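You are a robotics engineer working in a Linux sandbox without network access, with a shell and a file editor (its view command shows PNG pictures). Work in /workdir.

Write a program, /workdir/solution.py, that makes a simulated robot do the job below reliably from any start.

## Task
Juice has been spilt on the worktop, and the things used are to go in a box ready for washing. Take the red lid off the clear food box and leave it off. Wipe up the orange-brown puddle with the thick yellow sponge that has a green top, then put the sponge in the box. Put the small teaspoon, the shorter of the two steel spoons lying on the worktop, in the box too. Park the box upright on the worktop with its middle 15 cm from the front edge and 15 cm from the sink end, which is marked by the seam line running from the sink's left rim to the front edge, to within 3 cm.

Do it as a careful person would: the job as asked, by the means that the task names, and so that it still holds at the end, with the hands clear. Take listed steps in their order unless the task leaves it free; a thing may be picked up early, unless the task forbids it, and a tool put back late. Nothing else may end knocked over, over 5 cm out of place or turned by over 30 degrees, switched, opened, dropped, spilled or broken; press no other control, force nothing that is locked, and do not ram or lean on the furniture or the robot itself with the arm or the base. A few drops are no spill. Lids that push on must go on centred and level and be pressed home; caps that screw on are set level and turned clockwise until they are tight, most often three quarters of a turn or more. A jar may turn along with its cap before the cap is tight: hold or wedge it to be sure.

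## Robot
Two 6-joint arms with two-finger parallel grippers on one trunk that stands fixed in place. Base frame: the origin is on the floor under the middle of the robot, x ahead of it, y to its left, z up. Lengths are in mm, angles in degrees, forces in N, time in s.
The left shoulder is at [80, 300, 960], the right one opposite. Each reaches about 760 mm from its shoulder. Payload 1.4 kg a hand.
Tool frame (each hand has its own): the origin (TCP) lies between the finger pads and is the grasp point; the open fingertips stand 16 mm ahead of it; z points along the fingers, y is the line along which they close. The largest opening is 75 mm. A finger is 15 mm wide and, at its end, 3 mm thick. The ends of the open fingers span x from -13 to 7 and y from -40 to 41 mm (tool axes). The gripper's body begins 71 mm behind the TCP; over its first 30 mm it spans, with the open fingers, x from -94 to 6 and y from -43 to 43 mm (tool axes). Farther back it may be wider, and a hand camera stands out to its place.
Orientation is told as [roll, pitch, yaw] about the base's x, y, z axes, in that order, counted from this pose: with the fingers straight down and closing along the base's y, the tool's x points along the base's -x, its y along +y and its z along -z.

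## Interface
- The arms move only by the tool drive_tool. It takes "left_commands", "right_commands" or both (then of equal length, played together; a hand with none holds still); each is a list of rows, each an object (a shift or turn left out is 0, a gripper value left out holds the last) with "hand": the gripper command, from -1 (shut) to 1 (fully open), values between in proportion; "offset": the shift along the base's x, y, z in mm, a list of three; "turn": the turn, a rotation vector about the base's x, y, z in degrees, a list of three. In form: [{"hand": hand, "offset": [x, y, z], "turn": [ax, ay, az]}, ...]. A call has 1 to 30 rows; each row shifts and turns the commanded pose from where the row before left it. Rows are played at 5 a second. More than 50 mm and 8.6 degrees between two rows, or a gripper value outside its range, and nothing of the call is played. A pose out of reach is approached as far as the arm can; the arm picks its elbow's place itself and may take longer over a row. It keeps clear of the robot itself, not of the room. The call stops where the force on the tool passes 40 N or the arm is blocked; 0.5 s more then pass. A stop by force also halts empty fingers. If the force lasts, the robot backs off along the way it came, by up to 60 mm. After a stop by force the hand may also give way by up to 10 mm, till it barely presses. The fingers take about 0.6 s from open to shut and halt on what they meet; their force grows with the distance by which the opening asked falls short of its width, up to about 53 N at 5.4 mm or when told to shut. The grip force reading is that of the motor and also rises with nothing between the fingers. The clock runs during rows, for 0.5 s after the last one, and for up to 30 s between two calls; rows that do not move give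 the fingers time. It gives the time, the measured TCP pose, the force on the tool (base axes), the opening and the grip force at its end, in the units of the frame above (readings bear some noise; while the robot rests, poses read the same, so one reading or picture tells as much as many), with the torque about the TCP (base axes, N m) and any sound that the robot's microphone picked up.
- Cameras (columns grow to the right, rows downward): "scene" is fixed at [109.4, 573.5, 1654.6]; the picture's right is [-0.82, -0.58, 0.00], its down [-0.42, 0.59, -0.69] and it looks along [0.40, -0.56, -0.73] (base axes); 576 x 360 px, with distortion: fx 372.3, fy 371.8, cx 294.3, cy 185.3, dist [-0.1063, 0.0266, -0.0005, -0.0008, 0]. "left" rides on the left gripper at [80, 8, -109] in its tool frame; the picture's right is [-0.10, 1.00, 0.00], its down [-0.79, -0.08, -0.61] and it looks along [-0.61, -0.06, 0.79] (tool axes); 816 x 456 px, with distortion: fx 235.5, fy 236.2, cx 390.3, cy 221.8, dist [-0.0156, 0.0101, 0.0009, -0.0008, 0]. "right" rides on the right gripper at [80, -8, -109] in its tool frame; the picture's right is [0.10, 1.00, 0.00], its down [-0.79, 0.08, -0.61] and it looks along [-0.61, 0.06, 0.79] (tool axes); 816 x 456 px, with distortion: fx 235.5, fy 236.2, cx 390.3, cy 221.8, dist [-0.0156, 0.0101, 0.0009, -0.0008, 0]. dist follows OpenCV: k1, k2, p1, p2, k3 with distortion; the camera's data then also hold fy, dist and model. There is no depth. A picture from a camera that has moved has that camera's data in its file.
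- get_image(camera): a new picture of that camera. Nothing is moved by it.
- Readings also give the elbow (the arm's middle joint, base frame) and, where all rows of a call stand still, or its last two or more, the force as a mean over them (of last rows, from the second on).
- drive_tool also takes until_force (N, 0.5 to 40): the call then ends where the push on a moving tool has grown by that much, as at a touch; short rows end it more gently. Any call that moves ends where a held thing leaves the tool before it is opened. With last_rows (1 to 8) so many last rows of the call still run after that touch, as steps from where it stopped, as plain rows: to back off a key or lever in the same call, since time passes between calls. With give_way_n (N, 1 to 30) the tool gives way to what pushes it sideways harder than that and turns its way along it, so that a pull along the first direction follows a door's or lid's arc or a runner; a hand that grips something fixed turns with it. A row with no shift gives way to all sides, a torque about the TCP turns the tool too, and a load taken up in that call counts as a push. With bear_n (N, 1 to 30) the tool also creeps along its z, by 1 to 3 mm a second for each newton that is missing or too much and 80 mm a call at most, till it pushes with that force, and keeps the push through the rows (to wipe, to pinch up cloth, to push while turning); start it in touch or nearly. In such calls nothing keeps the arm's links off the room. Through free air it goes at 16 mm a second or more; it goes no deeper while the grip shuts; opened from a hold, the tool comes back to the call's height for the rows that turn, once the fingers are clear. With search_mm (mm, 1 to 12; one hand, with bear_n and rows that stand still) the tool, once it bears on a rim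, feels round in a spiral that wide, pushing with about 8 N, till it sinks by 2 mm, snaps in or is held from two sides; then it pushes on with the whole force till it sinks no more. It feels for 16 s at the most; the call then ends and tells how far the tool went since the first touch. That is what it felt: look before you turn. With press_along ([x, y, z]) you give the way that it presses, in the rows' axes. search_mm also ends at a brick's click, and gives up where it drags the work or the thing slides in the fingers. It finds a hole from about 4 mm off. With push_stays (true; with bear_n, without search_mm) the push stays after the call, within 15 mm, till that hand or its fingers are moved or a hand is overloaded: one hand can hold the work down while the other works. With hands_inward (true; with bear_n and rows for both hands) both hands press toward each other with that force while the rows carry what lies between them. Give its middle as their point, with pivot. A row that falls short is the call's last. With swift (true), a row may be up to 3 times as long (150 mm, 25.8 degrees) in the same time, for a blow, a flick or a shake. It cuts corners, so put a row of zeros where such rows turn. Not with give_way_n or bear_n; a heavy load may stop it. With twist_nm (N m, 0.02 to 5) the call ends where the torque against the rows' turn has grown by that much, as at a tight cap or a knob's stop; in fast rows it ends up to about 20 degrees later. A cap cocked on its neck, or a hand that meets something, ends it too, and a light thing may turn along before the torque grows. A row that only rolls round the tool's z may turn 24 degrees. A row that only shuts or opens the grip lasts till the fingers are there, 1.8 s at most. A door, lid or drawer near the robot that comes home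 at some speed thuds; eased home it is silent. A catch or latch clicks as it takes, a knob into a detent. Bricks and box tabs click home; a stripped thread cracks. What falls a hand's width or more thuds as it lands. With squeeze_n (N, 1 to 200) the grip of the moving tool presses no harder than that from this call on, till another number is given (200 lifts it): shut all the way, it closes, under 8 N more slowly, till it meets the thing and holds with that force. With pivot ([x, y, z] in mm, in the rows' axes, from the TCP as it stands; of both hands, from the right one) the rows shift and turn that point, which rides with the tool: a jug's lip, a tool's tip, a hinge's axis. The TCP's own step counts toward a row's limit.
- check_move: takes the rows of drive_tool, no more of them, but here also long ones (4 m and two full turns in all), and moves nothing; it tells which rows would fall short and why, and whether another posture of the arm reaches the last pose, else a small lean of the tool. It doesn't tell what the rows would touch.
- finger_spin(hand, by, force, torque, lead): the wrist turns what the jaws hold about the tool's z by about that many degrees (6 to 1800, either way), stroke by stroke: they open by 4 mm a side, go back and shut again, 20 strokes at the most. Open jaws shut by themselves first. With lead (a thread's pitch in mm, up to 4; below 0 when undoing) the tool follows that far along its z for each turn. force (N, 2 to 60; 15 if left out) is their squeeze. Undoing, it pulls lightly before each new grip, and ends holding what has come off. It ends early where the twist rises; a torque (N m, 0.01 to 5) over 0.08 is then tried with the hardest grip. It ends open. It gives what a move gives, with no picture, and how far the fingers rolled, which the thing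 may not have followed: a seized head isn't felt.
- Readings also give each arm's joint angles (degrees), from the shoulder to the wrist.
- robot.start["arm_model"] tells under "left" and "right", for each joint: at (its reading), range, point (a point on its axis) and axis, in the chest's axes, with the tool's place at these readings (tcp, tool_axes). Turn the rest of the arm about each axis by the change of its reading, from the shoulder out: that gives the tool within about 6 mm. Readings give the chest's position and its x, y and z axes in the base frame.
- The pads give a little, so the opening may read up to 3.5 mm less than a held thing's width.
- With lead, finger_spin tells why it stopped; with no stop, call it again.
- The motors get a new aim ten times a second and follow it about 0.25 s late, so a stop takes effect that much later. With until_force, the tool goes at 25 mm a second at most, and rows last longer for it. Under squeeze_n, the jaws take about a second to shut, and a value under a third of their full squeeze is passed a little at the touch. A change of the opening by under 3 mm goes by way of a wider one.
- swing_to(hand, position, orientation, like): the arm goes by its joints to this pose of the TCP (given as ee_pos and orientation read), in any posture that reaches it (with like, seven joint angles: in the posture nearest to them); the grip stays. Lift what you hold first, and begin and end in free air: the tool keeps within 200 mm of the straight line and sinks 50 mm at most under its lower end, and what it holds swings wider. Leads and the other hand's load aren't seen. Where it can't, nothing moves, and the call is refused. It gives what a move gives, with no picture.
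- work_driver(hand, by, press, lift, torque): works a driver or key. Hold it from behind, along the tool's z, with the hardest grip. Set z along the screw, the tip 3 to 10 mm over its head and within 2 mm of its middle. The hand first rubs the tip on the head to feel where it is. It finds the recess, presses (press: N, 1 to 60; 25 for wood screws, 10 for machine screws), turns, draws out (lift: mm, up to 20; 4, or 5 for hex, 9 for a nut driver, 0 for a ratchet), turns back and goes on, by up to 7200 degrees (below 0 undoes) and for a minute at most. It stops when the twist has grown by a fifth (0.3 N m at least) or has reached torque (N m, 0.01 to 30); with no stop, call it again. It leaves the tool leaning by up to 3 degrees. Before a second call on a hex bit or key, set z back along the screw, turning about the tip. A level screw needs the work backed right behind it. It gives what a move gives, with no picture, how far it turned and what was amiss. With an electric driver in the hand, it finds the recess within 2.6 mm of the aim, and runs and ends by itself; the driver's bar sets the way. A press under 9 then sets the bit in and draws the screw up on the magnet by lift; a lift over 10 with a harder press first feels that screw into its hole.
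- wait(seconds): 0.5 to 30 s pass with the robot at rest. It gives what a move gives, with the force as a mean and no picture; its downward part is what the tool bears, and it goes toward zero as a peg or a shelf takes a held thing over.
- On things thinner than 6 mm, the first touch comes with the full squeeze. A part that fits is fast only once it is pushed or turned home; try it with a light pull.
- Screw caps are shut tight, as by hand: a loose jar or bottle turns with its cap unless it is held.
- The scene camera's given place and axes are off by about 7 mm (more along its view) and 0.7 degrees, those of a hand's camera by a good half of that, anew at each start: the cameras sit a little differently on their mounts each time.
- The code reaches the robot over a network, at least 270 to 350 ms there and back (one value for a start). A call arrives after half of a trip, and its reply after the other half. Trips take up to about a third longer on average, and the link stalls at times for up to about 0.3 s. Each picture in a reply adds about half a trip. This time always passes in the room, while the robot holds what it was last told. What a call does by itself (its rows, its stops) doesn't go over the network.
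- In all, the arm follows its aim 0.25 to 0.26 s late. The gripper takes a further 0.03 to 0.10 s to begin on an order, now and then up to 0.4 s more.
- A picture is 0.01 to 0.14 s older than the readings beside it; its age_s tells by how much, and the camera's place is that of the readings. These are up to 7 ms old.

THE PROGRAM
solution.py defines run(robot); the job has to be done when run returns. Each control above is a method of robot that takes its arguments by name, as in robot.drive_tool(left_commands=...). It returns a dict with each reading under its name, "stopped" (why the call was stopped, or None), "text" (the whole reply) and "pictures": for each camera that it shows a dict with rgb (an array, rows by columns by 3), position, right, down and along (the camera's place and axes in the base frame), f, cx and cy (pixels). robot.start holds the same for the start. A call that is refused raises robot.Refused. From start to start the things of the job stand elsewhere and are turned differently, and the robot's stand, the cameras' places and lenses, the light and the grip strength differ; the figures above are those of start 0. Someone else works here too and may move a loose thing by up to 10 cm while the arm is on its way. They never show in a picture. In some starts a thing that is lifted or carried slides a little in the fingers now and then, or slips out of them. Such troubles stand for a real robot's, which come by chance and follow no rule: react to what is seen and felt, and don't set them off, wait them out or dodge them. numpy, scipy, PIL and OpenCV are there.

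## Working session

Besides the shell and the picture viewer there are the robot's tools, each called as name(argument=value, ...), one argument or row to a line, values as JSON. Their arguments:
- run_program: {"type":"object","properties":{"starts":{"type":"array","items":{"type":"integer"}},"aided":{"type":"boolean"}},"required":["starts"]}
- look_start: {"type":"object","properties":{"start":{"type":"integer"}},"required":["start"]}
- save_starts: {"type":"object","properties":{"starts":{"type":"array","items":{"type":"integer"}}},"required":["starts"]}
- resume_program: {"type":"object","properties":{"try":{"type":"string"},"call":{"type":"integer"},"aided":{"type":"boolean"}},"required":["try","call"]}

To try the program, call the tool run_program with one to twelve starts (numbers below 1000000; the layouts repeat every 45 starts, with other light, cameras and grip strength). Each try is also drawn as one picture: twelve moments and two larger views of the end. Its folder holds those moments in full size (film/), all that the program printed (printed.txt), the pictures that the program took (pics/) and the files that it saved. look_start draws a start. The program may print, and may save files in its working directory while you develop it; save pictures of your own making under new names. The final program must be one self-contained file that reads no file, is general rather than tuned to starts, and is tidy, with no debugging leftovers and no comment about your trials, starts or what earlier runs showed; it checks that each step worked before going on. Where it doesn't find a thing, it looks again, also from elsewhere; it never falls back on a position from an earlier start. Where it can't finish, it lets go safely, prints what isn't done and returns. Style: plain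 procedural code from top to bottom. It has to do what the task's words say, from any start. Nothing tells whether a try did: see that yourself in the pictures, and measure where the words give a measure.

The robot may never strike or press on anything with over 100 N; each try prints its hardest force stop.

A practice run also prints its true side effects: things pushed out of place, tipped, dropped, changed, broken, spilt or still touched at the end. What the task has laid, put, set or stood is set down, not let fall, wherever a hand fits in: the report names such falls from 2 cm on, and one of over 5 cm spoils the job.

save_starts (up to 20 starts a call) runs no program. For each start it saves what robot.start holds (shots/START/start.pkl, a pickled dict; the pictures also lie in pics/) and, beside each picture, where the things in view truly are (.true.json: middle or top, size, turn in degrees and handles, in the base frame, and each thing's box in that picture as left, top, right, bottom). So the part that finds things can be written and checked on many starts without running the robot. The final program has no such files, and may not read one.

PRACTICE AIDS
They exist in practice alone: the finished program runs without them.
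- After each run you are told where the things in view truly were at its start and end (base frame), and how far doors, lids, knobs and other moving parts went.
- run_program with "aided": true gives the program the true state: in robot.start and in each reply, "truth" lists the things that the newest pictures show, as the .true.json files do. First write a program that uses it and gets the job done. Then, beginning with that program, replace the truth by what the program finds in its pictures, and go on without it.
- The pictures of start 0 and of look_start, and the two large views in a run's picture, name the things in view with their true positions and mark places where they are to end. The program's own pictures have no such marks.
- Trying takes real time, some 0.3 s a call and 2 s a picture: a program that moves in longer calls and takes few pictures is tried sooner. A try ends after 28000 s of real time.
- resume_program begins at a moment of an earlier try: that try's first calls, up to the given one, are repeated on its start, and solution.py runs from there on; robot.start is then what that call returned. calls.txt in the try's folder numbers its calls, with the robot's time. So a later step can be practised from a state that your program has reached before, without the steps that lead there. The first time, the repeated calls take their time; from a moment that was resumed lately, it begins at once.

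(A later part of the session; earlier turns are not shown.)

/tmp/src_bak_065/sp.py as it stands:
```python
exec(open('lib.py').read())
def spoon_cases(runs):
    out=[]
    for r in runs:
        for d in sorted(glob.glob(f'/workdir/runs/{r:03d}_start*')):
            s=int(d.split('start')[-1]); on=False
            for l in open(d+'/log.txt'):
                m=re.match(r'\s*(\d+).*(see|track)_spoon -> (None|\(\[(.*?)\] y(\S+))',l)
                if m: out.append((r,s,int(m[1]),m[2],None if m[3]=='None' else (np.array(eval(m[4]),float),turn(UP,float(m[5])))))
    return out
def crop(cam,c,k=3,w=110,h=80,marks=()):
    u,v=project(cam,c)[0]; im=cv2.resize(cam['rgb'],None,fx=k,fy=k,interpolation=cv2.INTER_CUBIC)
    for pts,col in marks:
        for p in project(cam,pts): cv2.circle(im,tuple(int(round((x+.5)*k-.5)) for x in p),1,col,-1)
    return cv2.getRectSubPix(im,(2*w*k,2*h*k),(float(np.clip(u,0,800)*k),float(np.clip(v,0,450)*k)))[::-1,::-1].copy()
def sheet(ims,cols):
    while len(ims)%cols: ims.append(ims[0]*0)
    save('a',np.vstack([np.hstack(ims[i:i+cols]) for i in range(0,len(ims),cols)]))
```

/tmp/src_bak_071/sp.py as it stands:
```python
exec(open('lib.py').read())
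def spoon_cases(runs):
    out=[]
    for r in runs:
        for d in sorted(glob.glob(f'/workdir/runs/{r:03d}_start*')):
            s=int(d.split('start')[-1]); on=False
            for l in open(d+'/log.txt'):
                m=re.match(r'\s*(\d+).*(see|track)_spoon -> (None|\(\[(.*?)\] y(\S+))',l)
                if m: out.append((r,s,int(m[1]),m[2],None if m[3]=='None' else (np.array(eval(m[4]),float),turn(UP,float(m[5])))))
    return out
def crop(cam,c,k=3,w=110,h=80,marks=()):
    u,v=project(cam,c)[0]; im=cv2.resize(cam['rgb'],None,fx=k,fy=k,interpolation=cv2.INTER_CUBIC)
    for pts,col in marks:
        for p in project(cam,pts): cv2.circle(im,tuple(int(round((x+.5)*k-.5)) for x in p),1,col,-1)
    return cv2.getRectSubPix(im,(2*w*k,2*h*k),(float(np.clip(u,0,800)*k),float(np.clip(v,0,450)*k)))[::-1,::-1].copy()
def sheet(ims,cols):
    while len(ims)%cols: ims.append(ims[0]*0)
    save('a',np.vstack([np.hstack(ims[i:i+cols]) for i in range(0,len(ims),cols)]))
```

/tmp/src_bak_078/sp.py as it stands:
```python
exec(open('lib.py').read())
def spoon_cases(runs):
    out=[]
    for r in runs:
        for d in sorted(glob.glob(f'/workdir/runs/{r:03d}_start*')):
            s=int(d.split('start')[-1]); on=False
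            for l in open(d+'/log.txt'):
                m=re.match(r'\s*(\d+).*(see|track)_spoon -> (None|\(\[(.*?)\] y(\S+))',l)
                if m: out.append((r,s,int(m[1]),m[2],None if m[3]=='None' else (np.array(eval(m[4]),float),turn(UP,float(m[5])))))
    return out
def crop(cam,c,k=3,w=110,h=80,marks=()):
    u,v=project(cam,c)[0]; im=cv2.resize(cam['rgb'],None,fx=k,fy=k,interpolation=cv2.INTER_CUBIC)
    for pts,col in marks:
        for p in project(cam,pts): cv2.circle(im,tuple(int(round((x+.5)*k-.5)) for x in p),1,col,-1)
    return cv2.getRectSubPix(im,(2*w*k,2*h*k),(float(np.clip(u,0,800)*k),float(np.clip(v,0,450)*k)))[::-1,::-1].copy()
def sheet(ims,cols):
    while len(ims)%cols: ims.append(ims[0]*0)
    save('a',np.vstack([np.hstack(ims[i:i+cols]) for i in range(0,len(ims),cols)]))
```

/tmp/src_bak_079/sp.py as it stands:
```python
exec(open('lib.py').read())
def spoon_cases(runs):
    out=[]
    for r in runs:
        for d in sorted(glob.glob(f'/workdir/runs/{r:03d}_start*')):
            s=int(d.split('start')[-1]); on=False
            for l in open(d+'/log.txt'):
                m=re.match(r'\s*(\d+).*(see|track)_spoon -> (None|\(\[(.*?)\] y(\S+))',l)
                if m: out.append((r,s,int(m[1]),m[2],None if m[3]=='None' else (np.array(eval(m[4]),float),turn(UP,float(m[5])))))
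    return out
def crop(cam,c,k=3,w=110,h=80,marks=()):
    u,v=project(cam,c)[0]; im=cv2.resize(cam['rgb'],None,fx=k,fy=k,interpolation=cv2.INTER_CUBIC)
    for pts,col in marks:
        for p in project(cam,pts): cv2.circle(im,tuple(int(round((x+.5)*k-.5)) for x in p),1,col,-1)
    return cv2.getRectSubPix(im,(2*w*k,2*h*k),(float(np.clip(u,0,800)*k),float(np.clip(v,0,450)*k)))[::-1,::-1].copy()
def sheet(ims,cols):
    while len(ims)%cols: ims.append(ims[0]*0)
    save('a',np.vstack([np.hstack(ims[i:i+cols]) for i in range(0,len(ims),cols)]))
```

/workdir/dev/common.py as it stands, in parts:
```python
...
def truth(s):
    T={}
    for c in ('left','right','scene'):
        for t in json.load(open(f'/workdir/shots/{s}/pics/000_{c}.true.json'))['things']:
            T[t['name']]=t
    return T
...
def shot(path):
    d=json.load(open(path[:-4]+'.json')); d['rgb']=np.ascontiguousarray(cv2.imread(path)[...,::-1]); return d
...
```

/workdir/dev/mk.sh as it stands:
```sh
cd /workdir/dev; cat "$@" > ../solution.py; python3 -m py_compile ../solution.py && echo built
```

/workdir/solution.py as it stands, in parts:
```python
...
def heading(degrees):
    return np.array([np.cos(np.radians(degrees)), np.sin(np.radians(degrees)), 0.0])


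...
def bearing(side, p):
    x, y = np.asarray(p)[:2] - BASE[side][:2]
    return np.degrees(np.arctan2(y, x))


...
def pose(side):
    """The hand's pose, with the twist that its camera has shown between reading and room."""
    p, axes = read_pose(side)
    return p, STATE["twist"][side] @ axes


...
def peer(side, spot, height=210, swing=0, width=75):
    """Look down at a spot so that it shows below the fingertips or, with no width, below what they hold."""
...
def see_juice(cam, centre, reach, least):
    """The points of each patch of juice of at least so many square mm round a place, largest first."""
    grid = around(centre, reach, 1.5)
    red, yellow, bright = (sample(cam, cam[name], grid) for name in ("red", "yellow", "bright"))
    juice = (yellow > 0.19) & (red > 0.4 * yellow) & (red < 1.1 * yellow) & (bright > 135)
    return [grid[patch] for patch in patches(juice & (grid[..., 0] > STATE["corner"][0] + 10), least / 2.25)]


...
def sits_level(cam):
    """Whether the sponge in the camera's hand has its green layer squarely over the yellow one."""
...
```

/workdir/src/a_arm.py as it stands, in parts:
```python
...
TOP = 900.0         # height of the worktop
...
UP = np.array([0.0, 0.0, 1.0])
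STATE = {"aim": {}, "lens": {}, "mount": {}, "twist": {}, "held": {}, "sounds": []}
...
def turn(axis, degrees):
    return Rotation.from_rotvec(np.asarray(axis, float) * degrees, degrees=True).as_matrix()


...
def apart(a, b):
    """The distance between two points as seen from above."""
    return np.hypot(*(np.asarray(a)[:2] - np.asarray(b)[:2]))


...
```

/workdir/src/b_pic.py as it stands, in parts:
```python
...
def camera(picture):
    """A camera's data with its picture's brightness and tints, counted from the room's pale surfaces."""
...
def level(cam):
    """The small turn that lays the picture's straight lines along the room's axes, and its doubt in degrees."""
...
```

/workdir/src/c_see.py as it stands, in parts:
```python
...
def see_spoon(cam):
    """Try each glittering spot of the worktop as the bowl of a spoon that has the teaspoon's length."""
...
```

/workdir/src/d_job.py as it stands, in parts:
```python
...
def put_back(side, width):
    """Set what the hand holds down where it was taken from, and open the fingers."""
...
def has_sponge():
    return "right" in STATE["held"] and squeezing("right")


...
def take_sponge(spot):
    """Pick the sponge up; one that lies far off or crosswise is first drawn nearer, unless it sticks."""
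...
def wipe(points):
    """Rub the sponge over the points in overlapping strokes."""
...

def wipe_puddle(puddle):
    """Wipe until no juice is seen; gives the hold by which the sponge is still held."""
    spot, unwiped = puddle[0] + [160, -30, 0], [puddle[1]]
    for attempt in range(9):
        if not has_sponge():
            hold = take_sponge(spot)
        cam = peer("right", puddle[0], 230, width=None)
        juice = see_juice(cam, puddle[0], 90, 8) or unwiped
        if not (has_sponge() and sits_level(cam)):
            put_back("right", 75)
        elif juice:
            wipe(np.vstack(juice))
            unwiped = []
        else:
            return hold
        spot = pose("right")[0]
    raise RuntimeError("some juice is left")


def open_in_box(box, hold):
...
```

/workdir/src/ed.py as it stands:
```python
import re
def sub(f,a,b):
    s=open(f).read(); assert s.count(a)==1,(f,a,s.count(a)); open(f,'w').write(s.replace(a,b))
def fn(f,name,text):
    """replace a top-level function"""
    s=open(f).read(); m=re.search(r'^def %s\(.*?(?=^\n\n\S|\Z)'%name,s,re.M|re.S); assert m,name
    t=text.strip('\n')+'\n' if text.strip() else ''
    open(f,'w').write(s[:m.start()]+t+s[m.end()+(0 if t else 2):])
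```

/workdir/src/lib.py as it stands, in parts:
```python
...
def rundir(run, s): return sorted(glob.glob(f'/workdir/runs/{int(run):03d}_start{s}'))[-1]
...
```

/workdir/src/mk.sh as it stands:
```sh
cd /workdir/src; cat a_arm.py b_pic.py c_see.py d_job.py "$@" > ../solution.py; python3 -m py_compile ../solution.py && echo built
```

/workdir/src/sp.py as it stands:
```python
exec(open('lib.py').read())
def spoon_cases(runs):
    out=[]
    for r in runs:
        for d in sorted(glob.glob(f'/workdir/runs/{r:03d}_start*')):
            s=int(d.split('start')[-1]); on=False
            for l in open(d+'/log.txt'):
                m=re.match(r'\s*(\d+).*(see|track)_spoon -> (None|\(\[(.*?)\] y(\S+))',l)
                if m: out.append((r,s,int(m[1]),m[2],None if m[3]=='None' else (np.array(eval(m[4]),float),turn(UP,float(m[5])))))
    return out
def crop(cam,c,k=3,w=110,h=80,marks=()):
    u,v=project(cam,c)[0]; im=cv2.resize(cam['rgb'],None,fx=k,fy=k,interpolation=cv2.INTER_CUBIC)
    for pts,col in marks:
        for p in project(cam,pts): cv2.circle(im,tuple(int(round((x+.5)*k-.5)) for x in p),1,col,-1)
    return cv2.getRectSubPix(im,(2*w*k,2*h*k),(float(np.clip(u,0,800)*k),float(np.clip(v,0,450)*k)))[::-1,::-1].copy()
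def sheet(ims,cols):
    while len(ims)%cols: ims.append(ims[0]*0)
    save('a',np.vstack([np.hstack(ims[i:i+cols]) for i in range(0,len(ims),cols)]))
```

View /workdir/v/a.png

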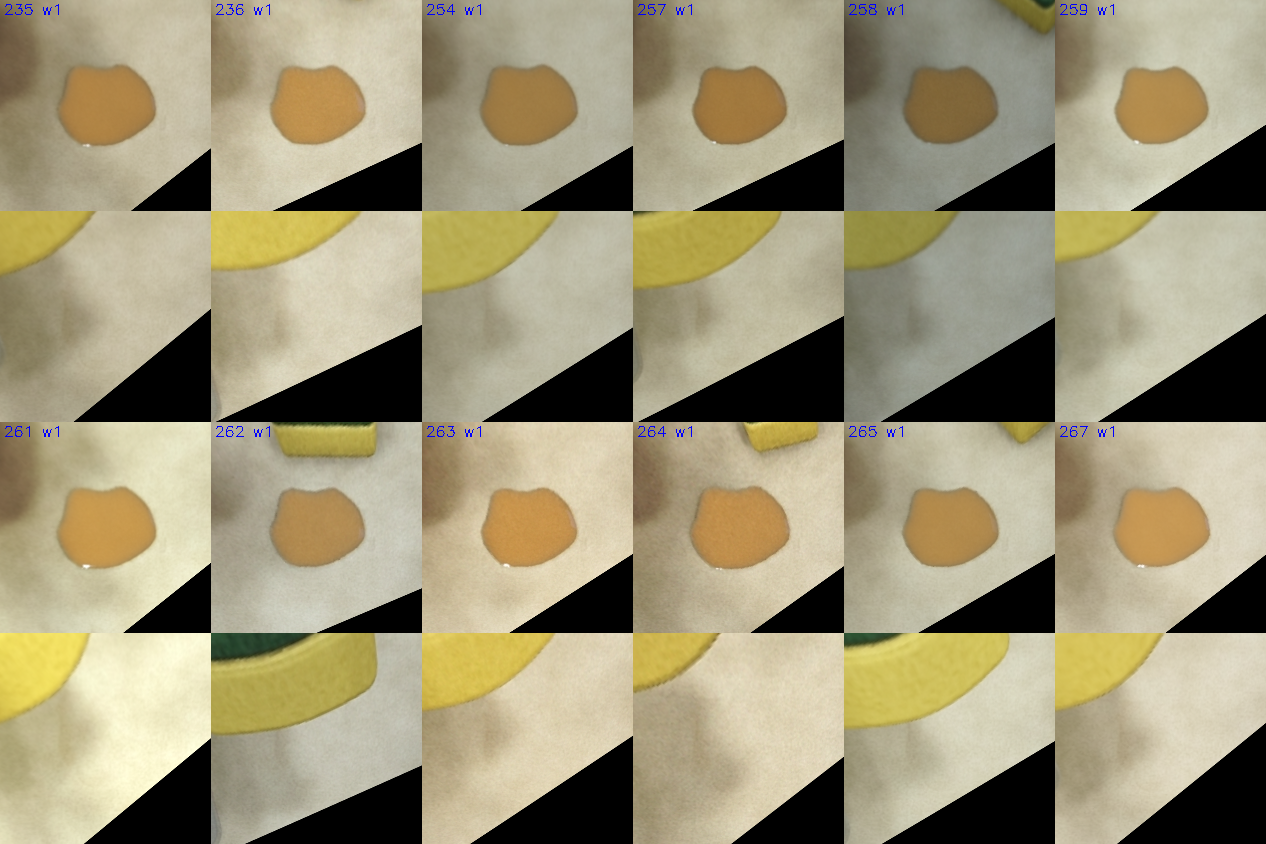

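```bash
cd /workdir/src; python3 - <<'E'
from ed import *
fn('d_job.py','wipe_puddle','''def wipe_puddle(puddle):
    """Wipe until no juice is seen from two places; gives the hold by which the sponge is still held."""
    middle, unwiped = puddle[0], [puddle[1]]
    spot, out = middle + [160, -30, 0], heading(bearing("right", middle))
    for attempt in range(9):
        if not has_sponge():
            hold = take_sponge(spot)
        cams = [peer("right", middle + farther * out, 230, width=None) for farther in (45, 0)]
        juice = [points for cam in cams for points in see_juice(cam, middle, 90, 8)] or unwiped
        if not (has_sponge() and sits_level(cams[-1])):
            put_back("right", 75)
        elif juice:
            wipe(np.vstack(juice))
            unwiped = []
        else:
            return hold
        spot = pose("right")[0]
    raise RuntimeError("some juice is left")
''')
E
sh mk.sh; cp -r /workdir/src /tmp/src_bak_083; grep -n -i -E 'open\(|pickle|truth|trial|debug|start [0-9]|print\(' ../solution.py; wc -l ../solution.py; awk 'length>120' ../solution.py; tail -32 ../solution.py
```

```text
built
1453:        print("Stopped:", trouble)
1454:        print("Not done:", "; ".join(to_do))
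1455 ../solution.py
def let_go():
    """Set down whatever is still held, and take the hands clear."""
    for side in list(STATE["held"]):
        put_back(side, min(75, opening(side) + 40))
    for side in BASE:
        rest(side)


def run(robot):
    to_do = ["take the lid off", "wipe up the puddle", "put the sponge in the box", "put the teaspoon in the box",
             "park the box"]
    try:
        wake_up(robot)
        STATE["corner"] = find("seam", "right", see_marks, np.array([400.0, -230.0]))
        puddle = find("puddle", "right", see_puddle, STATE["corner"] + [170, 170, 0])
        take_lid_off(puddle)
        to_do.pop(0)
        put_box("left", loading_place(puddle[1][:, 1].max() + 110), 20)
        rest("left")
        hold = wipe_puddle(puddle)
        to_do.pop(0)
        load_sponge(hold)
        to_do.pop(0)
        rest("right")
        load_spoon()
        to_do.pop(0)
        park_box()
        to_do.pop(0)
    except Exception as trouble:
        print("Stopped:", trouble)
        print("Not done:", "; ".join(to_do))
    let_go()
```

run_program(
  starts=[1001,1017,1033,1049,1065,1081,1097,1113,1129,1145,1161,1177],
)

```text
start 1001: the program ran to its end; ended at 364 s after 225 calls; force stops 0; side effects: none; picture: runs/083_start1001/film.png
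truly, at the start (base frame, mm): food box middle [570.0, 0.0, 930.0], turned 0.0 degrees; sponge middle [645.0, -168.0, 916.0]; teaspoon middle [678.0, 170.0, 907.0], turned -165.0 degrees; worktop top [710.0, 470.0, 900.0], turned -90.0 degrees; scouring pad middle [480.0, 350.0, 905.0]; lid middle [570.0, 0.0, 959.0], turned 0.0 degrees; mug middle [460.0, 634.0, 954.0], turned -90.0 degrees; top kitchen drawer middle [572.0, 35.0, 777.0], slid to 0.0 (shut 0.0, open 475.0); plain spoon middle [706.0, 392.0, 905.0], turned -2.0 degrees
truly, at the end (base frame, mm): food box middle [447.0, -7.0, 930.0], turned 17.0 degrees; sponge middle [446.0, -8.0, 920.0]; teaspoon middle [678.0, 170.0, 907.0], turned -165.0 degrees; worktop top [710.0, 470.0, 900.0], turned -90.0 degrees; lid middle [427.0, 479.0, 913.0], turned 1.0 degrees; scouring pad middle [480.0, 350.0, 905.0]; mug middle [460.0, 634.0, 954.0], turned -90.0 degrees; side plate middle [710.0, 550.0, 910.0], turned -60.0 degrees; plain spoon middle [706.0, 392.0, 905.0], turned -2.0 degrees
truly, parts that move: top kitchen drawer slides from 0 (shut) to 475 (open) mm: 0 at the start, 0 to 0 on the way, 0 at the end; second kitchen drawer slides from 0 (shut) to 475 (open) mm: 0 at the start, 0 to 0 on the way, 0 at the end
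Stopped: the teaspoon was not found
Not done: put the teaspoon in the box; park the box

start 1017: the program ran to its end; ended at 415 s after 239 calls; force stops 0; side effects: none; picture: runs/083_start1017/film.png
truly, at the start (base frame, mm): food box middle [570.0, 0.0, 930.0], turned 0.0 degrees; sponge middle [683.0, -173.0, 916.0]; teaspoon middle [582.0, 183.0, 907.0], turned -59.0 degrees; worktop top [710.0, 470.0, 900.0], turned -90.0 degrees; scouring pad middle [480.0, 350.0, 905.0]; top kitchen drawer middle [572.0, 35.0, 777.0], slid to 0.0 (shut 0.0, open 475.0); lid middle [570.0, 0.0, 959.0], turned 0.0 degrees; second kitchen drawer middle [572.0, 35.0, 634.0], slid to 0.0 (shut 0.0, open 475.0)
truly, at the end (base frame, mm): food box middle [489.0, -171.0, 930.0], turned 10.0 degrees; sponge middle [498.0, -169.0, 920.0]; teaspoon middle [487.0, -171.0, 941.0], turned 11.0 degrees; scouring pad middle [480.0, 350.0, 905.0]; plain spoon middle [706.0, 392.0, 905.0], turned -2.0 degrees
truly, parts that move: top kitchen drawer slides from 0 (shut) to 475 (open) mm: 0 at the start, 0 to 0 on the way, 0 at the end; second kitchen drawer slides from 0 (shut) to 475 (open) mm: 0 at the start, 0 to 0 on the way, 0 at the end

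start 1033: the program ran to its end; ended at 386 s after 233 calls; force stops 0; side effects: none; picture: runs/083_start1033/film.png
truly, at the start (base frame, mm): food box middle [520.0, 50.0, 930.0], turned 0.0 degrees; sponge middle [624.0, -202.0, 916.0]; teaspoon middle [452.0, 156.0, 907.0], turned -31.0 degrees; scouring pad middle [430.0, 400.0, 905.0]; lid middle [520.0, 50.0, 959.0], turned 0.0 degrees; top kitchen drawer middle [522.0, 85.0, 777.0], slid to 0.0 (shut 0.0, open 475.0); mug middle [410.0, 684.0, 954.0], turned -90.0 degrees; plain spoon middle [656.0, 442.0, 905.0], turned -2.0 degrees
truly, at the end (base frame, mm): food box middle [441.0, -116.0, 930.0], turned 10.0 degrees; sponge middle [438.0, -117.0, 920.0]; teaspoon middle [440.0, -119.0, 942.0], turned 6.0 degrees; plain spoon middle [656.0, 442.0, 905.0], turned -2.0 degrees; patterned fork middle [739.0, -411.0, 833.0], turned 47.0 degrees; small whisk middle [763.0, -428.0, 845.0], turned 84.0 degrees; slim teaspoon middle [731.0, -374.0, 826.0], turned 1.0 degrees; slim teaspoon middle [732.0, -383.0, 826.0], turned 12.0 degrees; bowl middle [741.0, -565.0, 882.0], turned -90.0 degrees
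truly, parts that move: top kitchen drawer slides from 0 (shut) to 475 (open) mm: 0 at the start, 0 to 0 on the way, 0 at the end; second kitchen drawer slides from 0 (shut) to 475 (open) mm: 0 at the start, 0 to 0 on the way, 0 at the end; third kitchen drawer slides from 0 (shut) to 475 (open) mm: 0 at the start, 0 to 0 on the way, 0 at the end

start 1049: the program ran to its end; ended at 464 s after 282 calls; force stops 0; side effects: none; picture: runs/083_start1049/film.png
truly, at the start (base frame, mm): food box middle [520.0, 0.0, 930.0], turned 0.0 degrees; sponge middle [709.0, -247.0, 916.0]; teaspoon middle [523.0, 135.0, 907.0], turned -163.0 degrees; worktop top [660.0, 470.0, 900.0], turned -90.0 degrees; scouring pad middle [430.0, 350.0, 905.0]; mug middle [410.0, 634.0, 954.0], turned -90.0 degrees; lid middle [520.0, 0.0, 959.0], turned 0.0 degrees; plain spoon middle [656.0, 392.0, 905.0], turned -2.0 degrees; top kitchen drawer middle [522.0, 35.0, 777.0], slid to 0.0 (shut 0.0, open 475.0)
truly, at the end (base frame, mm): food box middle [438.0, -172.0, 930.0], turned 10.0 degrees; sponge middle [444.0, -171.0, 920.0]; teaspoon middle [438.0, -175.0, 942.0], turned -165.0 degrees; worktop top [660.0, 470.0, 900.0], turned -90.0 degrees; lid middle [402.0, 481.0, 913.0], turned 0.0 degrees; scouring pad middle [430.0, 350.0, 905.0]; mug middle [410.0, 634.0, 954.0], turned -90.0 degrees; side plate middle [660.0, 550.0, 910.0], turned -60.0 degrees; plain spoon middle [656.0, 392.0, 905.0], turned -2.0 degrees; slim teaspoon middle [731.0, -424.0, 826.0], turned 1.0 degrees; patterned fork middle [739.0, -461.0, 833.0], turned 47.0 degrees; slim teaspoon middle [732.0, -433.0, 826.0], turned 12.0 degrees
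truly, parts that move: top kitchen drawer slides from 0 (shut) to 475 (open) mm: 0 at the start, 0 to 0 on the way, 0 at the end; second kitchen drawer slides from 0 (shut) to 475 (open) mm: 0 at the start, 0 to 0 on the way, 0 at the end

start 1065: the program ran to its end; ended at 402 s after 240 calls; force stops 0; side effects: none; picture: runs/083_start1065/film.png
truly, at the start (base frame, mm): food box middle [520.0, 100.0, 930.0], turned 0.0 degrees; sponge middle [625.0, -165.0, 916.0]; teaspoon middle [517.0, 284.0, 907.0], turned 13.0 degrees; worktop top [660.0, 570.0, 900.0], turned -90.0 degrees; scouring pad middle [430.0, 450.0, 905.0]; lid middle [520.0, 100.0, 959.0], turned 0.0 degrees; top kitchen drawer middle [522.0, 135.0, 777.0], slid to 0.0 (shut 0.0, open 475.0); plain spoon middle [656.0, 492.0, 905.0], turned -2.0 degrees
truly, at the end (base frame, mm): food box middle [436.0, -77.0, 930.0], turned 7.0 degrees; sponge middle [432.0, -77.0, 920.0]; teaspoon middle [434.0, -76.0, 942.0], turned 10.0 degrees; worktop top [660.0, 570.0, 900.0], turned -90.0 degrees; scouring pad middle [426.0, 444.0, 905.0]; lid middle [427.0, 618.0, 913.0], turned -5.0 degrees; plain spoon middle [656.0, 492.0, 905.0], turned -2.0 degrees; mug middle [410.0, 734.0, 954.0], turned -90.0 degrees; side plate middle [660.0, 650.0, 910.0], turned -60.0 degrees; bowl middle [741.0, -515.0, 882.0], turned -90.0 degrees; small whisk middle [763.0, -378.0, 845.0], turned 84.0 degrees; patterned fork middle [739.0, -361.0, 833.0], turned 47.0 degrees; bowl middle [741.0, -515.0, 854.0], turned -90.0 degrees; slim teaspoon middle [731.0, -324.0, 826.0], turned 1.0 degrees; slim teaspoon middle [732.0, -333.0, 826.0], turned 12.0 degrees
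truly, parts that move: top kitchen drawer slides from 0 (shut) to 475 (open) mm: 0 at the start, 0 to 0 on the way, 0 at the end; second kitchen drawer slides from 0 (shut) to 475 (open) mm: 0 at the start, 0 to 0 on the way, 0 at the end; spray bottle trigger turns from 0 (shut) to 20 (open) degrees: -0 at the start, -0 to -0 on the way, -0 at the end; right pan cupboard door turns from 0 (shut) to 108 (open) degrees: 0 at the start, 0 to 0 on the way, 0 at the end

start 1081: the program ran to its end; ended at 539 s after 338 calls; force stops 0; side effects: none; picture: runs/083_start1081/film.png
truly, at the start (base frame, mm): food box middle [570.0, 50.0, 930.0], turned 0.0 degrees; sponge middle [671.0, -121.0, 916.0]; teaspoon middle [650.0, 316.0, 907.0], turned 122.0 degrees; worktop top [710.0, 520.0, 900.0], turned -90.0 degrees; scouring pad middle [480.0, 400.0, 905.0]; top kitchen drawer middle [572.0, 85.0, 777.0], slid to 0.0 (shut 0.0, open 475.0); lid middle [570.0, 50.0, 959.0], turned 0.0 degrees; second kitchen drawer middle [572.0, 85.0, 634.0], slid to 0.0 (shut 0.0, open 475.0)
truly, at the end (base frame, mm): food box middle [525.0, -110.0, 930.0], turned -164.0 degrees; sponge middle [530.0, -108.0, 920.0]; teaspoon middle [427.0, 28.0, 907.0], turned 123.0 degrees; worktop top [710.0, 520.0, 900.0], turned -90.0 degrees; scouring pad middle [480.0, 400.0, 905.0]; plain spoon middle [706.0, 442.0, 905.0], turned -2.0 degrees; side plate middle [710.0, 600.0, 910.0], turned -60.0 degrees
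truly, parts that move: top kitchen drawer slides from 0 (shut) to 475 (open) mm: 0 at the start, 0 to 0 on the way, 0 at the end; second kitchen drawer slides from 0 (shut) to 475 (open) mm: 0 at the start, 0 to 0 on the way, 0 at the end
Stopped: the box did not come to its place
Not done: park the box

start 1097: the program ran to its end; ended at 388 s after 243 calls; force stops 0; side effects: none; picture: runs/083_start1097/film.png
truly, at the start (base frame, mm): food box middle [620.0, 0.0, 930.0], turned 0.0 degrees; sponge middle [699.0, -251.0, 916.0]; teaspoon middle [652.0, 223.0, 907.0], turned 146.0 degrees; worktop top [760.0, 470.0, 900.0], turned -90.0 degrees; scouring pad middle [530.0, 350.0, 905.0]; mug middle [510.0, 634.0, 954.0], turned -90.0 degrees; top kitchen drawer middle [622.0, 35.0, 777.0], slid to 0.0 (shut 0.0, open 475.0); lid middle [620.0, 0.0, 959.0], turned 0.0 degrees
truly, at the end (base frame, mm): food box middle [494.0, 9.0, 930.0], turned 16.0 degrees; sponge middle [496.0, 9.0, 920.0]; teaspoon middle [607.0, 181.0, 907.0], turned 150.0 degrees; worktop top [760.0, 470.0, 900.0], turned -90.0 degrees; scouring pad middle [530.0, 350.0, 905.0]; side plate middle [760.0, 550.0, 910.0], turned -60.0 degrees; plain spoon middle [756.0, 392.0, 905.0], turned -2.0 degrees
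truly, parts that move: top kitchen drawer slides from 0 (shut) to 475 (open) mm: 0 at the start, 0 to 0 on the way, 0 at the end; second kitchen drawer slides from 0 (shut) to 475 (open) mm: 0 at the start, 0 to 0 on the way, 0 at the end; right pan cupboard door turns from 0 (shut) to 108 (open) degrees: 0 at the start, 0 to 0 on the way, 0 at the end
Stopped: the teaspoon was not found
Not done: put the teaspoon in the box; park the box

start 1113: the program ran to its end; ended at 441 s after 267 calls; force stops 0; side effects: none; picture: runs/083_start1113/film.png
truly, at the start (base frame, mm): food box middle [570.0, 50.0, 930.0], turned 0.0 degrees; sponge middle [616.0, -179.0, 916.0]; teaspoon middle [678.0, 209.0, 907.0], turned -73.0 degrees; worktop top [710.0, 520.0, 900.0], turned -90.0 degrees; scouring pad middle [480.0, 400.0, 905.0]; top kitchen drawer middle [572.0, 85.0, 777.0], slid to 0.0 (shut 0.0, open 475.0); lid middle [570.0, 50.0, 959.0], turned 0.0 degrees; second kitchen drawer middle [572.0, 85.0, 634.0], slid to 0.0 (shut 0.0, open 475.0)
truly, at the end (base frame, mm): food box middle [487.0, -120.0, 930.0], turned 10.0 degrees; sponge middle [490.0, -119.0, 920.0]; teaspoon middle [487.0, -126.0, 942.0], turned 9.0 degrees; worktop top [710.0, 520.0, 900.0], turned -90.0 degrees; scouring pad middle [480.0, 400.0, 905.0]; lid middle [457.0, 557.0, 913.0], turned -6.0 degrees; mug middle [460.0, 684.0, 954.0], turned -90.0 degrees; plain spoon middle [706.0, 442.0, 905.0], turned -2.0 degrees; side plate middle [710.0, 600.0, 910.0], turned -60.0 degrees
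truly, parts that move: top kitchen drawer slides from 0 (shut) to 475 (open) mm: 0 at the start, 0 to 0 on the way, 0 at the end; second kitchen drawer slides from 0 (shut) to 475 (open) mm: 0 at the start, 0 to 0 on the way, 0 at the end; right pan cupboard door turns from 0 (shut) to 108 (open) degrees: 0 at the start, 0 to 0 on the way, 0 at the end; third kitchen drawer slides from 0 (shut) to 475 (open) mm: 0 at the start, 0 to 0 on the way, 0 at the end

start 1129: the program ran to its end; ended at 464 s after 277 calls; force stops 0; side effects: none; picture: runs/083_start1129/film.png
truly, at the start (base frame, mm): food box middle [570.0, 100.0, 930.0], turned 0.0 degrees; sponge middle [632.0, -53.0, 916.0]; teaspoon middle [545.0, 252.0, 907.0], turned 81.0 degrees; worktop top [710.0, 570.0, 900.0], turned -90.0 degrees; scouring pad middle [480.0, 450.0, 905.0]; top kitchen drawer middle [572.0, 135.0, 777.0], slid to 0.0 (shut 0.0, open 475.0); lid middle [570.0, 100.0, 959.0], turned 0.0 degrees; second kitchen drawer middle [572.0, 135.0, 634.0], slid to 0.0 (shut 0.0, open 475.0)
truly, at the end (base frame, mm): food box middle [488.0, -67.0, 930.0], turned 11.0 degrees; sponge middle [488.0, -68.0, 920.0]; teaspoon middle [493.0, -59.0, 942.0], turned 170.0 degrees; scouring pad middle [480.0, 450.0, 905.0]; plain spoon middle [706.0, 492.0, 905.0], turned -2.0 degrees
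truly, parts that move: top kitchen drawer slides from 0 (shut) to 475 (open) mm: 0 at the start, 0 to 0 on the way, 0 at the end; second kitchen drawer slides from 0 (shut) to 475 (open) mm: 0 at the start, 0 to 0 on the way, 0 at the end; third kitchen drawer slides from 0 (shut) to 475 (open) mm: 0 at the start, 0 to 0 on the way, 0 at the end

start 1145: the program ran to its end; ended at 448 s after 263 calls; force stops 0; side effects: none; picture: runs/083_start1145/film.png
truly, at the start (base frame, mm): food box middle [620.0, 50.0, 930.0], turned 0.0 degrees; sponge middle [822.0, -195.0, 916.0]; teaspoon middle [579.0, 302.0, 907.0], turned 3.0 degrees; worktop top [760.0, 520.0, 900.0], turned -90.0 degrees; scouring pad middle [530.0, 400.0, 905.0]; top kitchen drawer middle [622.0, 85.0, 777.0], slid to 0.0 (shut 0.0, open 475.0); lid middle [620.0, 50.0, 959.0], turned 0.0 degrees
truly, at the end (base frame, mm): food box middle [538.0, -117.0, 930.0], turned 11.0 degrees; sponge middle [532.0, -118.0, 920.0]; teaspoon middle [538.0, -118.0, 942.0], turned 9.0 degrees; worktop top [760.0, 520.0, 900.0], turned -90.0 degrees; scouring pad middle [530.0, 400.0, 905.0]; lid middle [495.0, 551.0, 913.0], turned -4.0 degrees; mug middle [510.0, 684.0, 954.0], turned -90.0 degrees; plain spoon middle [756.0, 442.0, 905.0], turned -2.0 degrees
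truly, parts that move: top kitchen drawer slides from 0 (shut) to 475 (open) mm: 0 at the start, 0 to 0 on the way, 0 at the end; second kitchen drawer slides from 0 (shut) to 475 (open) mm: 0 at the start, 0 to 0 on the way, 0 at the end; right pan cupboard door turns from 0 (shut) to 108 (open) degrees: 0 at the start, 0 to 0 on the way, 0 at the end

start 1161: the program ran to its end; ended at 395 s after 234 calls; force stops 0; side effects: none; picture: runs/083_start1161/film.png
truly, at the start (base frame, mm): food box middle [520.0, 100.0, 930.0], turned 0.0 degrees; sponge middle [663.0, -156.0, 916.0]; teaspoon middle [554.0, 250.0, 907.0], turned 89.0 degrees; worktop top [660.0, 570.0, 900.0], turned -90.0 degrees; scouring pad middle [430.0, 450.0, 905.0]; lid middle [520.0, 100.0, 959.0], turned 0.0 degrees; top kitchen drawer middle [522.0, 135.0, 777.0], slid to 0.0 (shut 0.0, open 475.0); plain spoon middle [656.0, 492.0, 905.0], turned -2.0 degrees
truly, at the end (base frame, mm): food box middle [439.0, -76.0, 930.0], turned 10.0 degrees; sponge middle [437.0, -76.0, 920.0]; teaspoon middle [439.0, -60.0, 942.0], turned -174.0 degrees; worktop top [660.0, 570.0, 900.0], turned -90.0 degrees; scouring pad middle [430.0, 450.0, 905.0]; lid middle [404.0, 592.0, 913.0], turned -4.0 degrees; plain spoon middle [656.0, 492.0, 905.0], turned -2.0 degrees; mug middle [410.0, 734.0, 954.0], turned -90.0 degrees; side plate middle [660.0, 650.0, 910.0], turned -60.0 degrees; bowl middle [741.0, -515.0, 882.0], turned -90.0 degrees; small whisk middle [763.0, -378.0, 845.0], turned 84.0 degrees; patterned fork middle [739.0, -361.0, 833.0], turned 47.0 degrees; top kitchen drawer middle [522.0, 135.0, 777.0], slid to 0.0 (shut 0.0, open 475.0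); bowl middle [741.0, -515.0, 854.0], turned -90.0 degrees; slim teaspoon middle [731.0, -324.0, 826.0], turned 1.0 degrees; slim teaspoon middle [732.0, -333.0, 826.0], turned 12.0 degrees
truly, parts that move: top kitchen drawer slides from 0 (shut) to 475 (open) mm: 0 at the start, 0 to 0 on the way, 0 at the end; second kitchen drawer slides from 0 (shut) to 475 (open) mm: 0 at the start, 0 to 0 on the way, 0 at the end; third kitchen drawer slides from 0 (shut) to 475 (open) mm: 0 at the start, 0 to 0 on the way, 0 at the end; right pan cupboard door turns from 0 (shut) to 108 (open) degrees: 0 at the start, 0 to 0 on the way, 0 at the end

start 1177: the program ran to its end; ended at 406 s after 241 calls; force stops 0; side effects: none; picture: runs/083_start1177/film.png
truly, at the start (base frame, mm): food box middle [520.0, 0.0, 930.0], turned 0.0 degrees; sponge middle [586.0, -131.0, 916.0]; teaspoon middle [678.0, 160.0, 907.0], turned -77.0 degrees; worktop top [660.0, 470.0, 900.0], turned -90.0 degrees; scouring pad middle [430.0, 350.0, 905.0]; mug middle [410.0, 634.0, 954.0], turned -90.0 degrees; lid middle [520.0, 0.0, 959.0], turned 0.0 degrees; plain spoon middle [656.0, 392.0, 905.0], turned -2.0 degrees; top kitchen drawer middle [522.0, 35.0, 777.0], slid to 0.0 (shut 0.0, open 475.0)
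truly, at the end (base frame, mm): food box middle [437.0, -172.0, 930.0], turned 9.0 degrees; sponge middle [443.0, -172.0, 920.0]; teaspoon middle [438.0, -176.0, 941.0], turned 6.0 degrees; worktop top [660.0, 470.0, 900.0], turned -90.0 degrees; lid middle [410.0, 488.0, 913.0], turned -4.0 degrees; scouring pad middle [430.0, 350.0, 905.0]; mug middle [410.0, 634.0, 954.0], turned -90.0 degrees; plain spoon middle [656.0, 392.0, 905.0], turned -2.0 degrees; side plate middle [660.0, 550.0, 910.0], turned -60.0 degrees; slim teaspoon middle [731.0, -424.0, 826.0], turned 1.0 degrees; patterned fork middle [739.0, -461.0, 833.0], turned 47.0 degrees; slim teaspoon middle [732.0, -433.0, 826.0], turned 12.0 degrees; small whisk middle [763.0, -478.0, 845.0], turned 84.0 degrees
truly, parts that move: top kitchen drawer slides from 0 (shut) to 475 (open) mm: 0 at the start, 0 to 0 on the way, 0 at the end; second kitchen drawer slides from 0 (shut) to 475 (open) mm: 0 at the start, 0 to 0 on the way, 0 at the end; right pan cupboard door turns from 0 (shut) to 108 (open) degrees: 0 at the start, 0 to 0 on the way, 0 at the end; spray bottle trigger turns from 0 (shut) to 20 (open) degrees: -0 at the start, -0 to -0 on the way, -0 at the end
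```

```bash
cd /workdir/src; ls ../runs/083_start1001/pics | grep png | tail -22 | tr '\n' ' '; echo; ls ../runs/083_start1097/pics | grep png | tail -24 | tr '\n' ' '; echo; ls ../runs/083_start1081/pics | grep png | tail -50 | tr '\n' ' '; cat ../dev/common.py | head -20; cat > raw.py <<'E'
exec(open('sp.py').read())
def rawpics(run,s): return [p for p in sorted(glob.glob(rundir(run,s)+'/pics/*.png')) if '/000_' not in p]
def rawcam(path):
    pic=shot(path); cam=camera(pic); cam['rgb']=pic['rgb']; tw,doubt=level(cam); cam['doubt']=doubt
    if doubt<0.3:
        if 'scene' not in path:
            p=cam['t']+135*cam['R'][:,2]; cam['t']=p+tw@(cam['t']-p)
        cam['R']=tw@cam['R']
    return cam
E
cat > t48.py <<'E'
exec(open('raw.py').read())
ims=[]
for s,corner,box,tr,k in ((1001,(335,-320),(447,-7,17),(678,170),14),(1097,(385,-320),(494,9,16),(607,181),14)):
    STATE['corner']=np.array([*corner,TOP]); STATE['box']=np.array([box[0],box[1],930.]),turn(UP,box[2])
    for p in rawpics(83,s)[-k:]:
        cam=rawcam(p); out=[]
        _b=best_of
        def best_of(f,l):
            f=list(f)
            if l in(.55,.4): out.append([(round(x[0],2),x[1][0][:2].astype(int).tolist()) for x in f if x[0]>0.3])
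            return _b(f,l)
        _s=spoon_at
        def spoon_at(c,d,b):
            r=_s(c,d,b)
            if apart(b,tr)<90: out.append('near s%.2f L%d'%(r[0],r[2]))
            return r
        r=see_spoon(cam); best_of=_b; spoon_at=_s
        print(s,p[-14:],out,r is not None)
        if 'left' in p: ims.append(crop(cam,np.array([*tr,905.]),2,64,50))
sheet(ims,5)
E
python3 t48.py
```

```text
190_right.png 192_right.png 208_right.png 210_right.png 212_right.png 214_right.png 217_right.png 233_right.png 234_right.png 238_left.png 240_left.png 241_scene.png 242_right.png 244_left.png 246_left.png 248_left.png 249_scene.png 250_right.png 252_left.png 254_left.png 256_left.png 258_left.png 
218_right.png 221_right.png 236_right.png 237_right.png 242_left.png 244_left.png 245_scene.png 246_right.png 248_left.png 251_left.png 253_left.png 258_left.png 260_left.png 261_scene.png 262_right.png 264_left.png 266_left.png 268_left.png 269_scene.png 270_right.png 272_left.png 274_left.png 276_left.png 278_left.png 
165_left.png 168_left.png 179_left.png 183_right.png 186_right.png 189_right.png 197_right.png 199_right.png 202_right.png 210_right.png 213_right.png 216_right.png 227_right.png 230_right.png 232_right.png 248_right.png 250_right.png 252_right.png 254_right.png 257_right.png 273_right.png 274_right.png 278_left.png 280_left.png 283_left.png 287_left.png 294_left.png 296_left.png 300_left.png 303_left.png 305_left.png 307_left.png 310_left.png 311_left.png 315_right.png 317_right.png 320_right.png 329_right.png 331_right.png 334_right.png 343_right.png 345_right.png 347_right.png 349_right.png 353_right.png 355_right.png 359_right.png 367_right.png 369_right.png 372_right.png import pickle, json, numpy as np, cv2
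def load(s):
    d=pickle.load(open(f'/workdir/shots/{s}/start.pkl','rb'))
    return d
def truth(s):
    T={}
    for c in ('left','right','scene'):
        for t in json.load(open(f'/workdir/shots/{s}/pics/000_{c}.true.json'))['things']:
            T[t['name']]=t
    return T
def save(name,rgb): cv2.imwrite(f'/workdir/v/{name}.png',np.ascontiguousarray(rgb[...,::-1]))
def shot(path):
    d=json.load(open(path[:-4]+'.json')); d['rgb']=np.ascontiguousarray(cv2.imread(path)[...,::-1]); return d
def recam(c0,camera):
    return camera(dict(rgb=c0['rgb'],f=c0['K'][0,0],fy=c0['K'][1,1],cx=c0['K'][0,2],cy=c0['K'][1,2],dist=c0['dist'],position=c0['t'],right=c0['R'][:,0],down=c0['R'][:,1],along=c0['R'][:,2]))
1001 /234_right.png ['near s0.77 L133', 'near s0.31 L115', [(np.float32(0.77), [654, 163])], [(np.float64(0.5), [668, 167])]] True
1001 s/238_left.png ['near s0.43 L115', [(np.float32(0.76), [692, 395])], [(np.float64(0.34), [677, 385])]] False
1001 s/240_left.png ['near s0.57 L116', []] False
1001 /241_scene.png ['near s0.32 L143', 'near s-0.13 L138', [(np.float32(0.32), [671, 186])]] False
1001 /242_right.png [[]] False
1001 s/244_left.png ['near s0.71 L120', [(np.float32(0.37), [730, 400])]] False
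1001 s/246_left.png ['near s0.53 L217', []] False
1001 s/248_left.png ['near s0.58 L137', [(np.float32(0.58), [675, 177])], [(np.float64(0.36), [678, 174])]] False
1001 /249_scene.png ['near s0.39 L143', 'near s-0.14 L138', [(np.float32(0.39), [659, 180])]] False
1001 /250_right.png [[]] False
1001 s/252_left.png ['near s0.67 L131', [(np.float32(0.67), [682, 170]), (np.float32(0.33), [737, 391])], [(np.float64(0.35), [681, 169])]] False
1001 s/254_left.png ['near s0.72 L140', [(np.float32(0.72), [675, 179])], [(np.float64(0.34), [677, 177])]] False
1001 s/256_left.png ['near s0.61 L129', [(np.float32(0.61), [682, 170])], [(np.float64(0.39), [687, 168])]] False
1001 s/258_left.png ['near s0.73 L122', []] False
1097 s/253_left.png [[]] False
1097 s/258_left.png ['near s0.81 L137', [(np.float32(0.81), [609, 184]), (np.float32(0.34), [771, 388])], [(np.float64(0.35), [610, 181])]] False
1097 s/260_left.png ['near s0.75 L142', [(np.float32(0.75), [606, 191]), (np.float32(0.37), [783, 393])], [(np.float64(0.37), [609, 182])]] False
1097 /261_scene.png ['near s-0.14 L105', 'near s0.26 L131', []] False
1097 /262_right.png [[]] False
1097 s/264_left.png ['near s0.59 L137', [(np.float32(0.59), [607, 184])], [(np.float64(0.3), [615, 182])]] False
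1097 s/266_left.png ['near s0.56 L138', [(np.float32(0.56), [609, 184])], [(np.float64(0.3), [608, 181])]] False
1097 s/268_left.png ['near s0.75 L183', []] False
1097 /269_scene.png ['near s-0.20 L262', 'near s-1.22 L124', 'near s-0.74 L213', 'near s-0.84 L150', 'near s-0.57 L169', 'near s-0.04 L237', []] False
1097 /270_right.png [[]] False
1097 s/272_left.png ['near s0.94 L141', [(np.float32(0.94), [600, 187])], [(np.float64(0.39), [611, 177])]] False
1097 s/274_left.png ['near s0.51 L134', [(np.float32(0.51), [606, 184])]] False
1097 s/276_left.png ['near s0.95 L140', [(np.float32(0.95), [603, 186])], [(np.float64(0.38), [608, 178])]] False
1097 s/278_left.png ['near s0.25 L130', []] False
```

View /workdir/v/a.png

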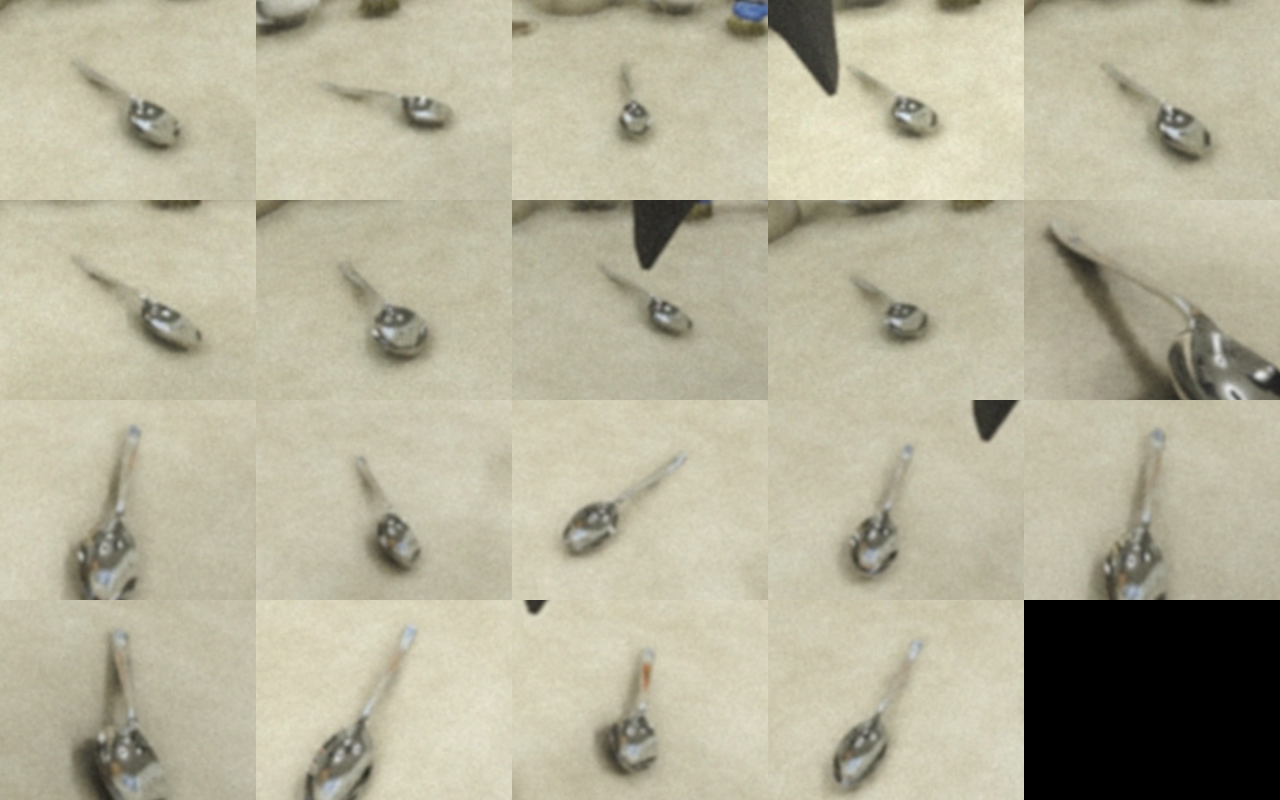

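```bash
cd /workdir/src; cat > t49.py <<'E'
exec(open('raw.py').read())
for s in (0,9):
    T=truth(s); print(T.get('plain spoon'),T['teaspoon'])
P={int(p.split('/')[-1][:3]):p for p in rawpics(83,1081)}
ims=[]
for n in (283,287,294,296,300,303,305,307,310,311,315,317,320,329,331,334):
    im=cv2.resize(shot(P[n])['rgb'][::-1,::-1],None,fx=.39,fy=.39,interpolation=cv2.INTER_AREA).copy(); cv2.putText(im,str(n),(3,14),0,.5,(255,0,0),1); ims.append(im)
sheet(ims,4)
E
python3 t49.py
```

```text
None {'name': 'teaspoon', 'centre': [616.0, 291.0, 907.0], 'size': [140.0, 29.0, 14.0], 'yaw': 78.0, 'tilt': 0, 'foot_top_z': [900.0, 914.0], 'handles': [[612.0, 272.0, 907.0]], 'box': [170, 226, 221, 259]}
{'name': 'plain spoon', 'centre': [656.0, 392.0, 905.0], 'size': [182.0, 36.0, 12.0], 'yaw': -2.0, 'tilt': 1, 'foot_top_z': [896.0, 913.0]} {'name': 'teaspoon', 'centre': [615.0, 189.0, 907.0], 'size': [140.0, 29.0, 14.0], 'yaw': 46.0, 'tilt': 0, 'foot_top_z': [900.0, 914.0], 'handles': [[602.0, 175.0, 907.0]], 'box': [180, 267, 232, 316]}
```

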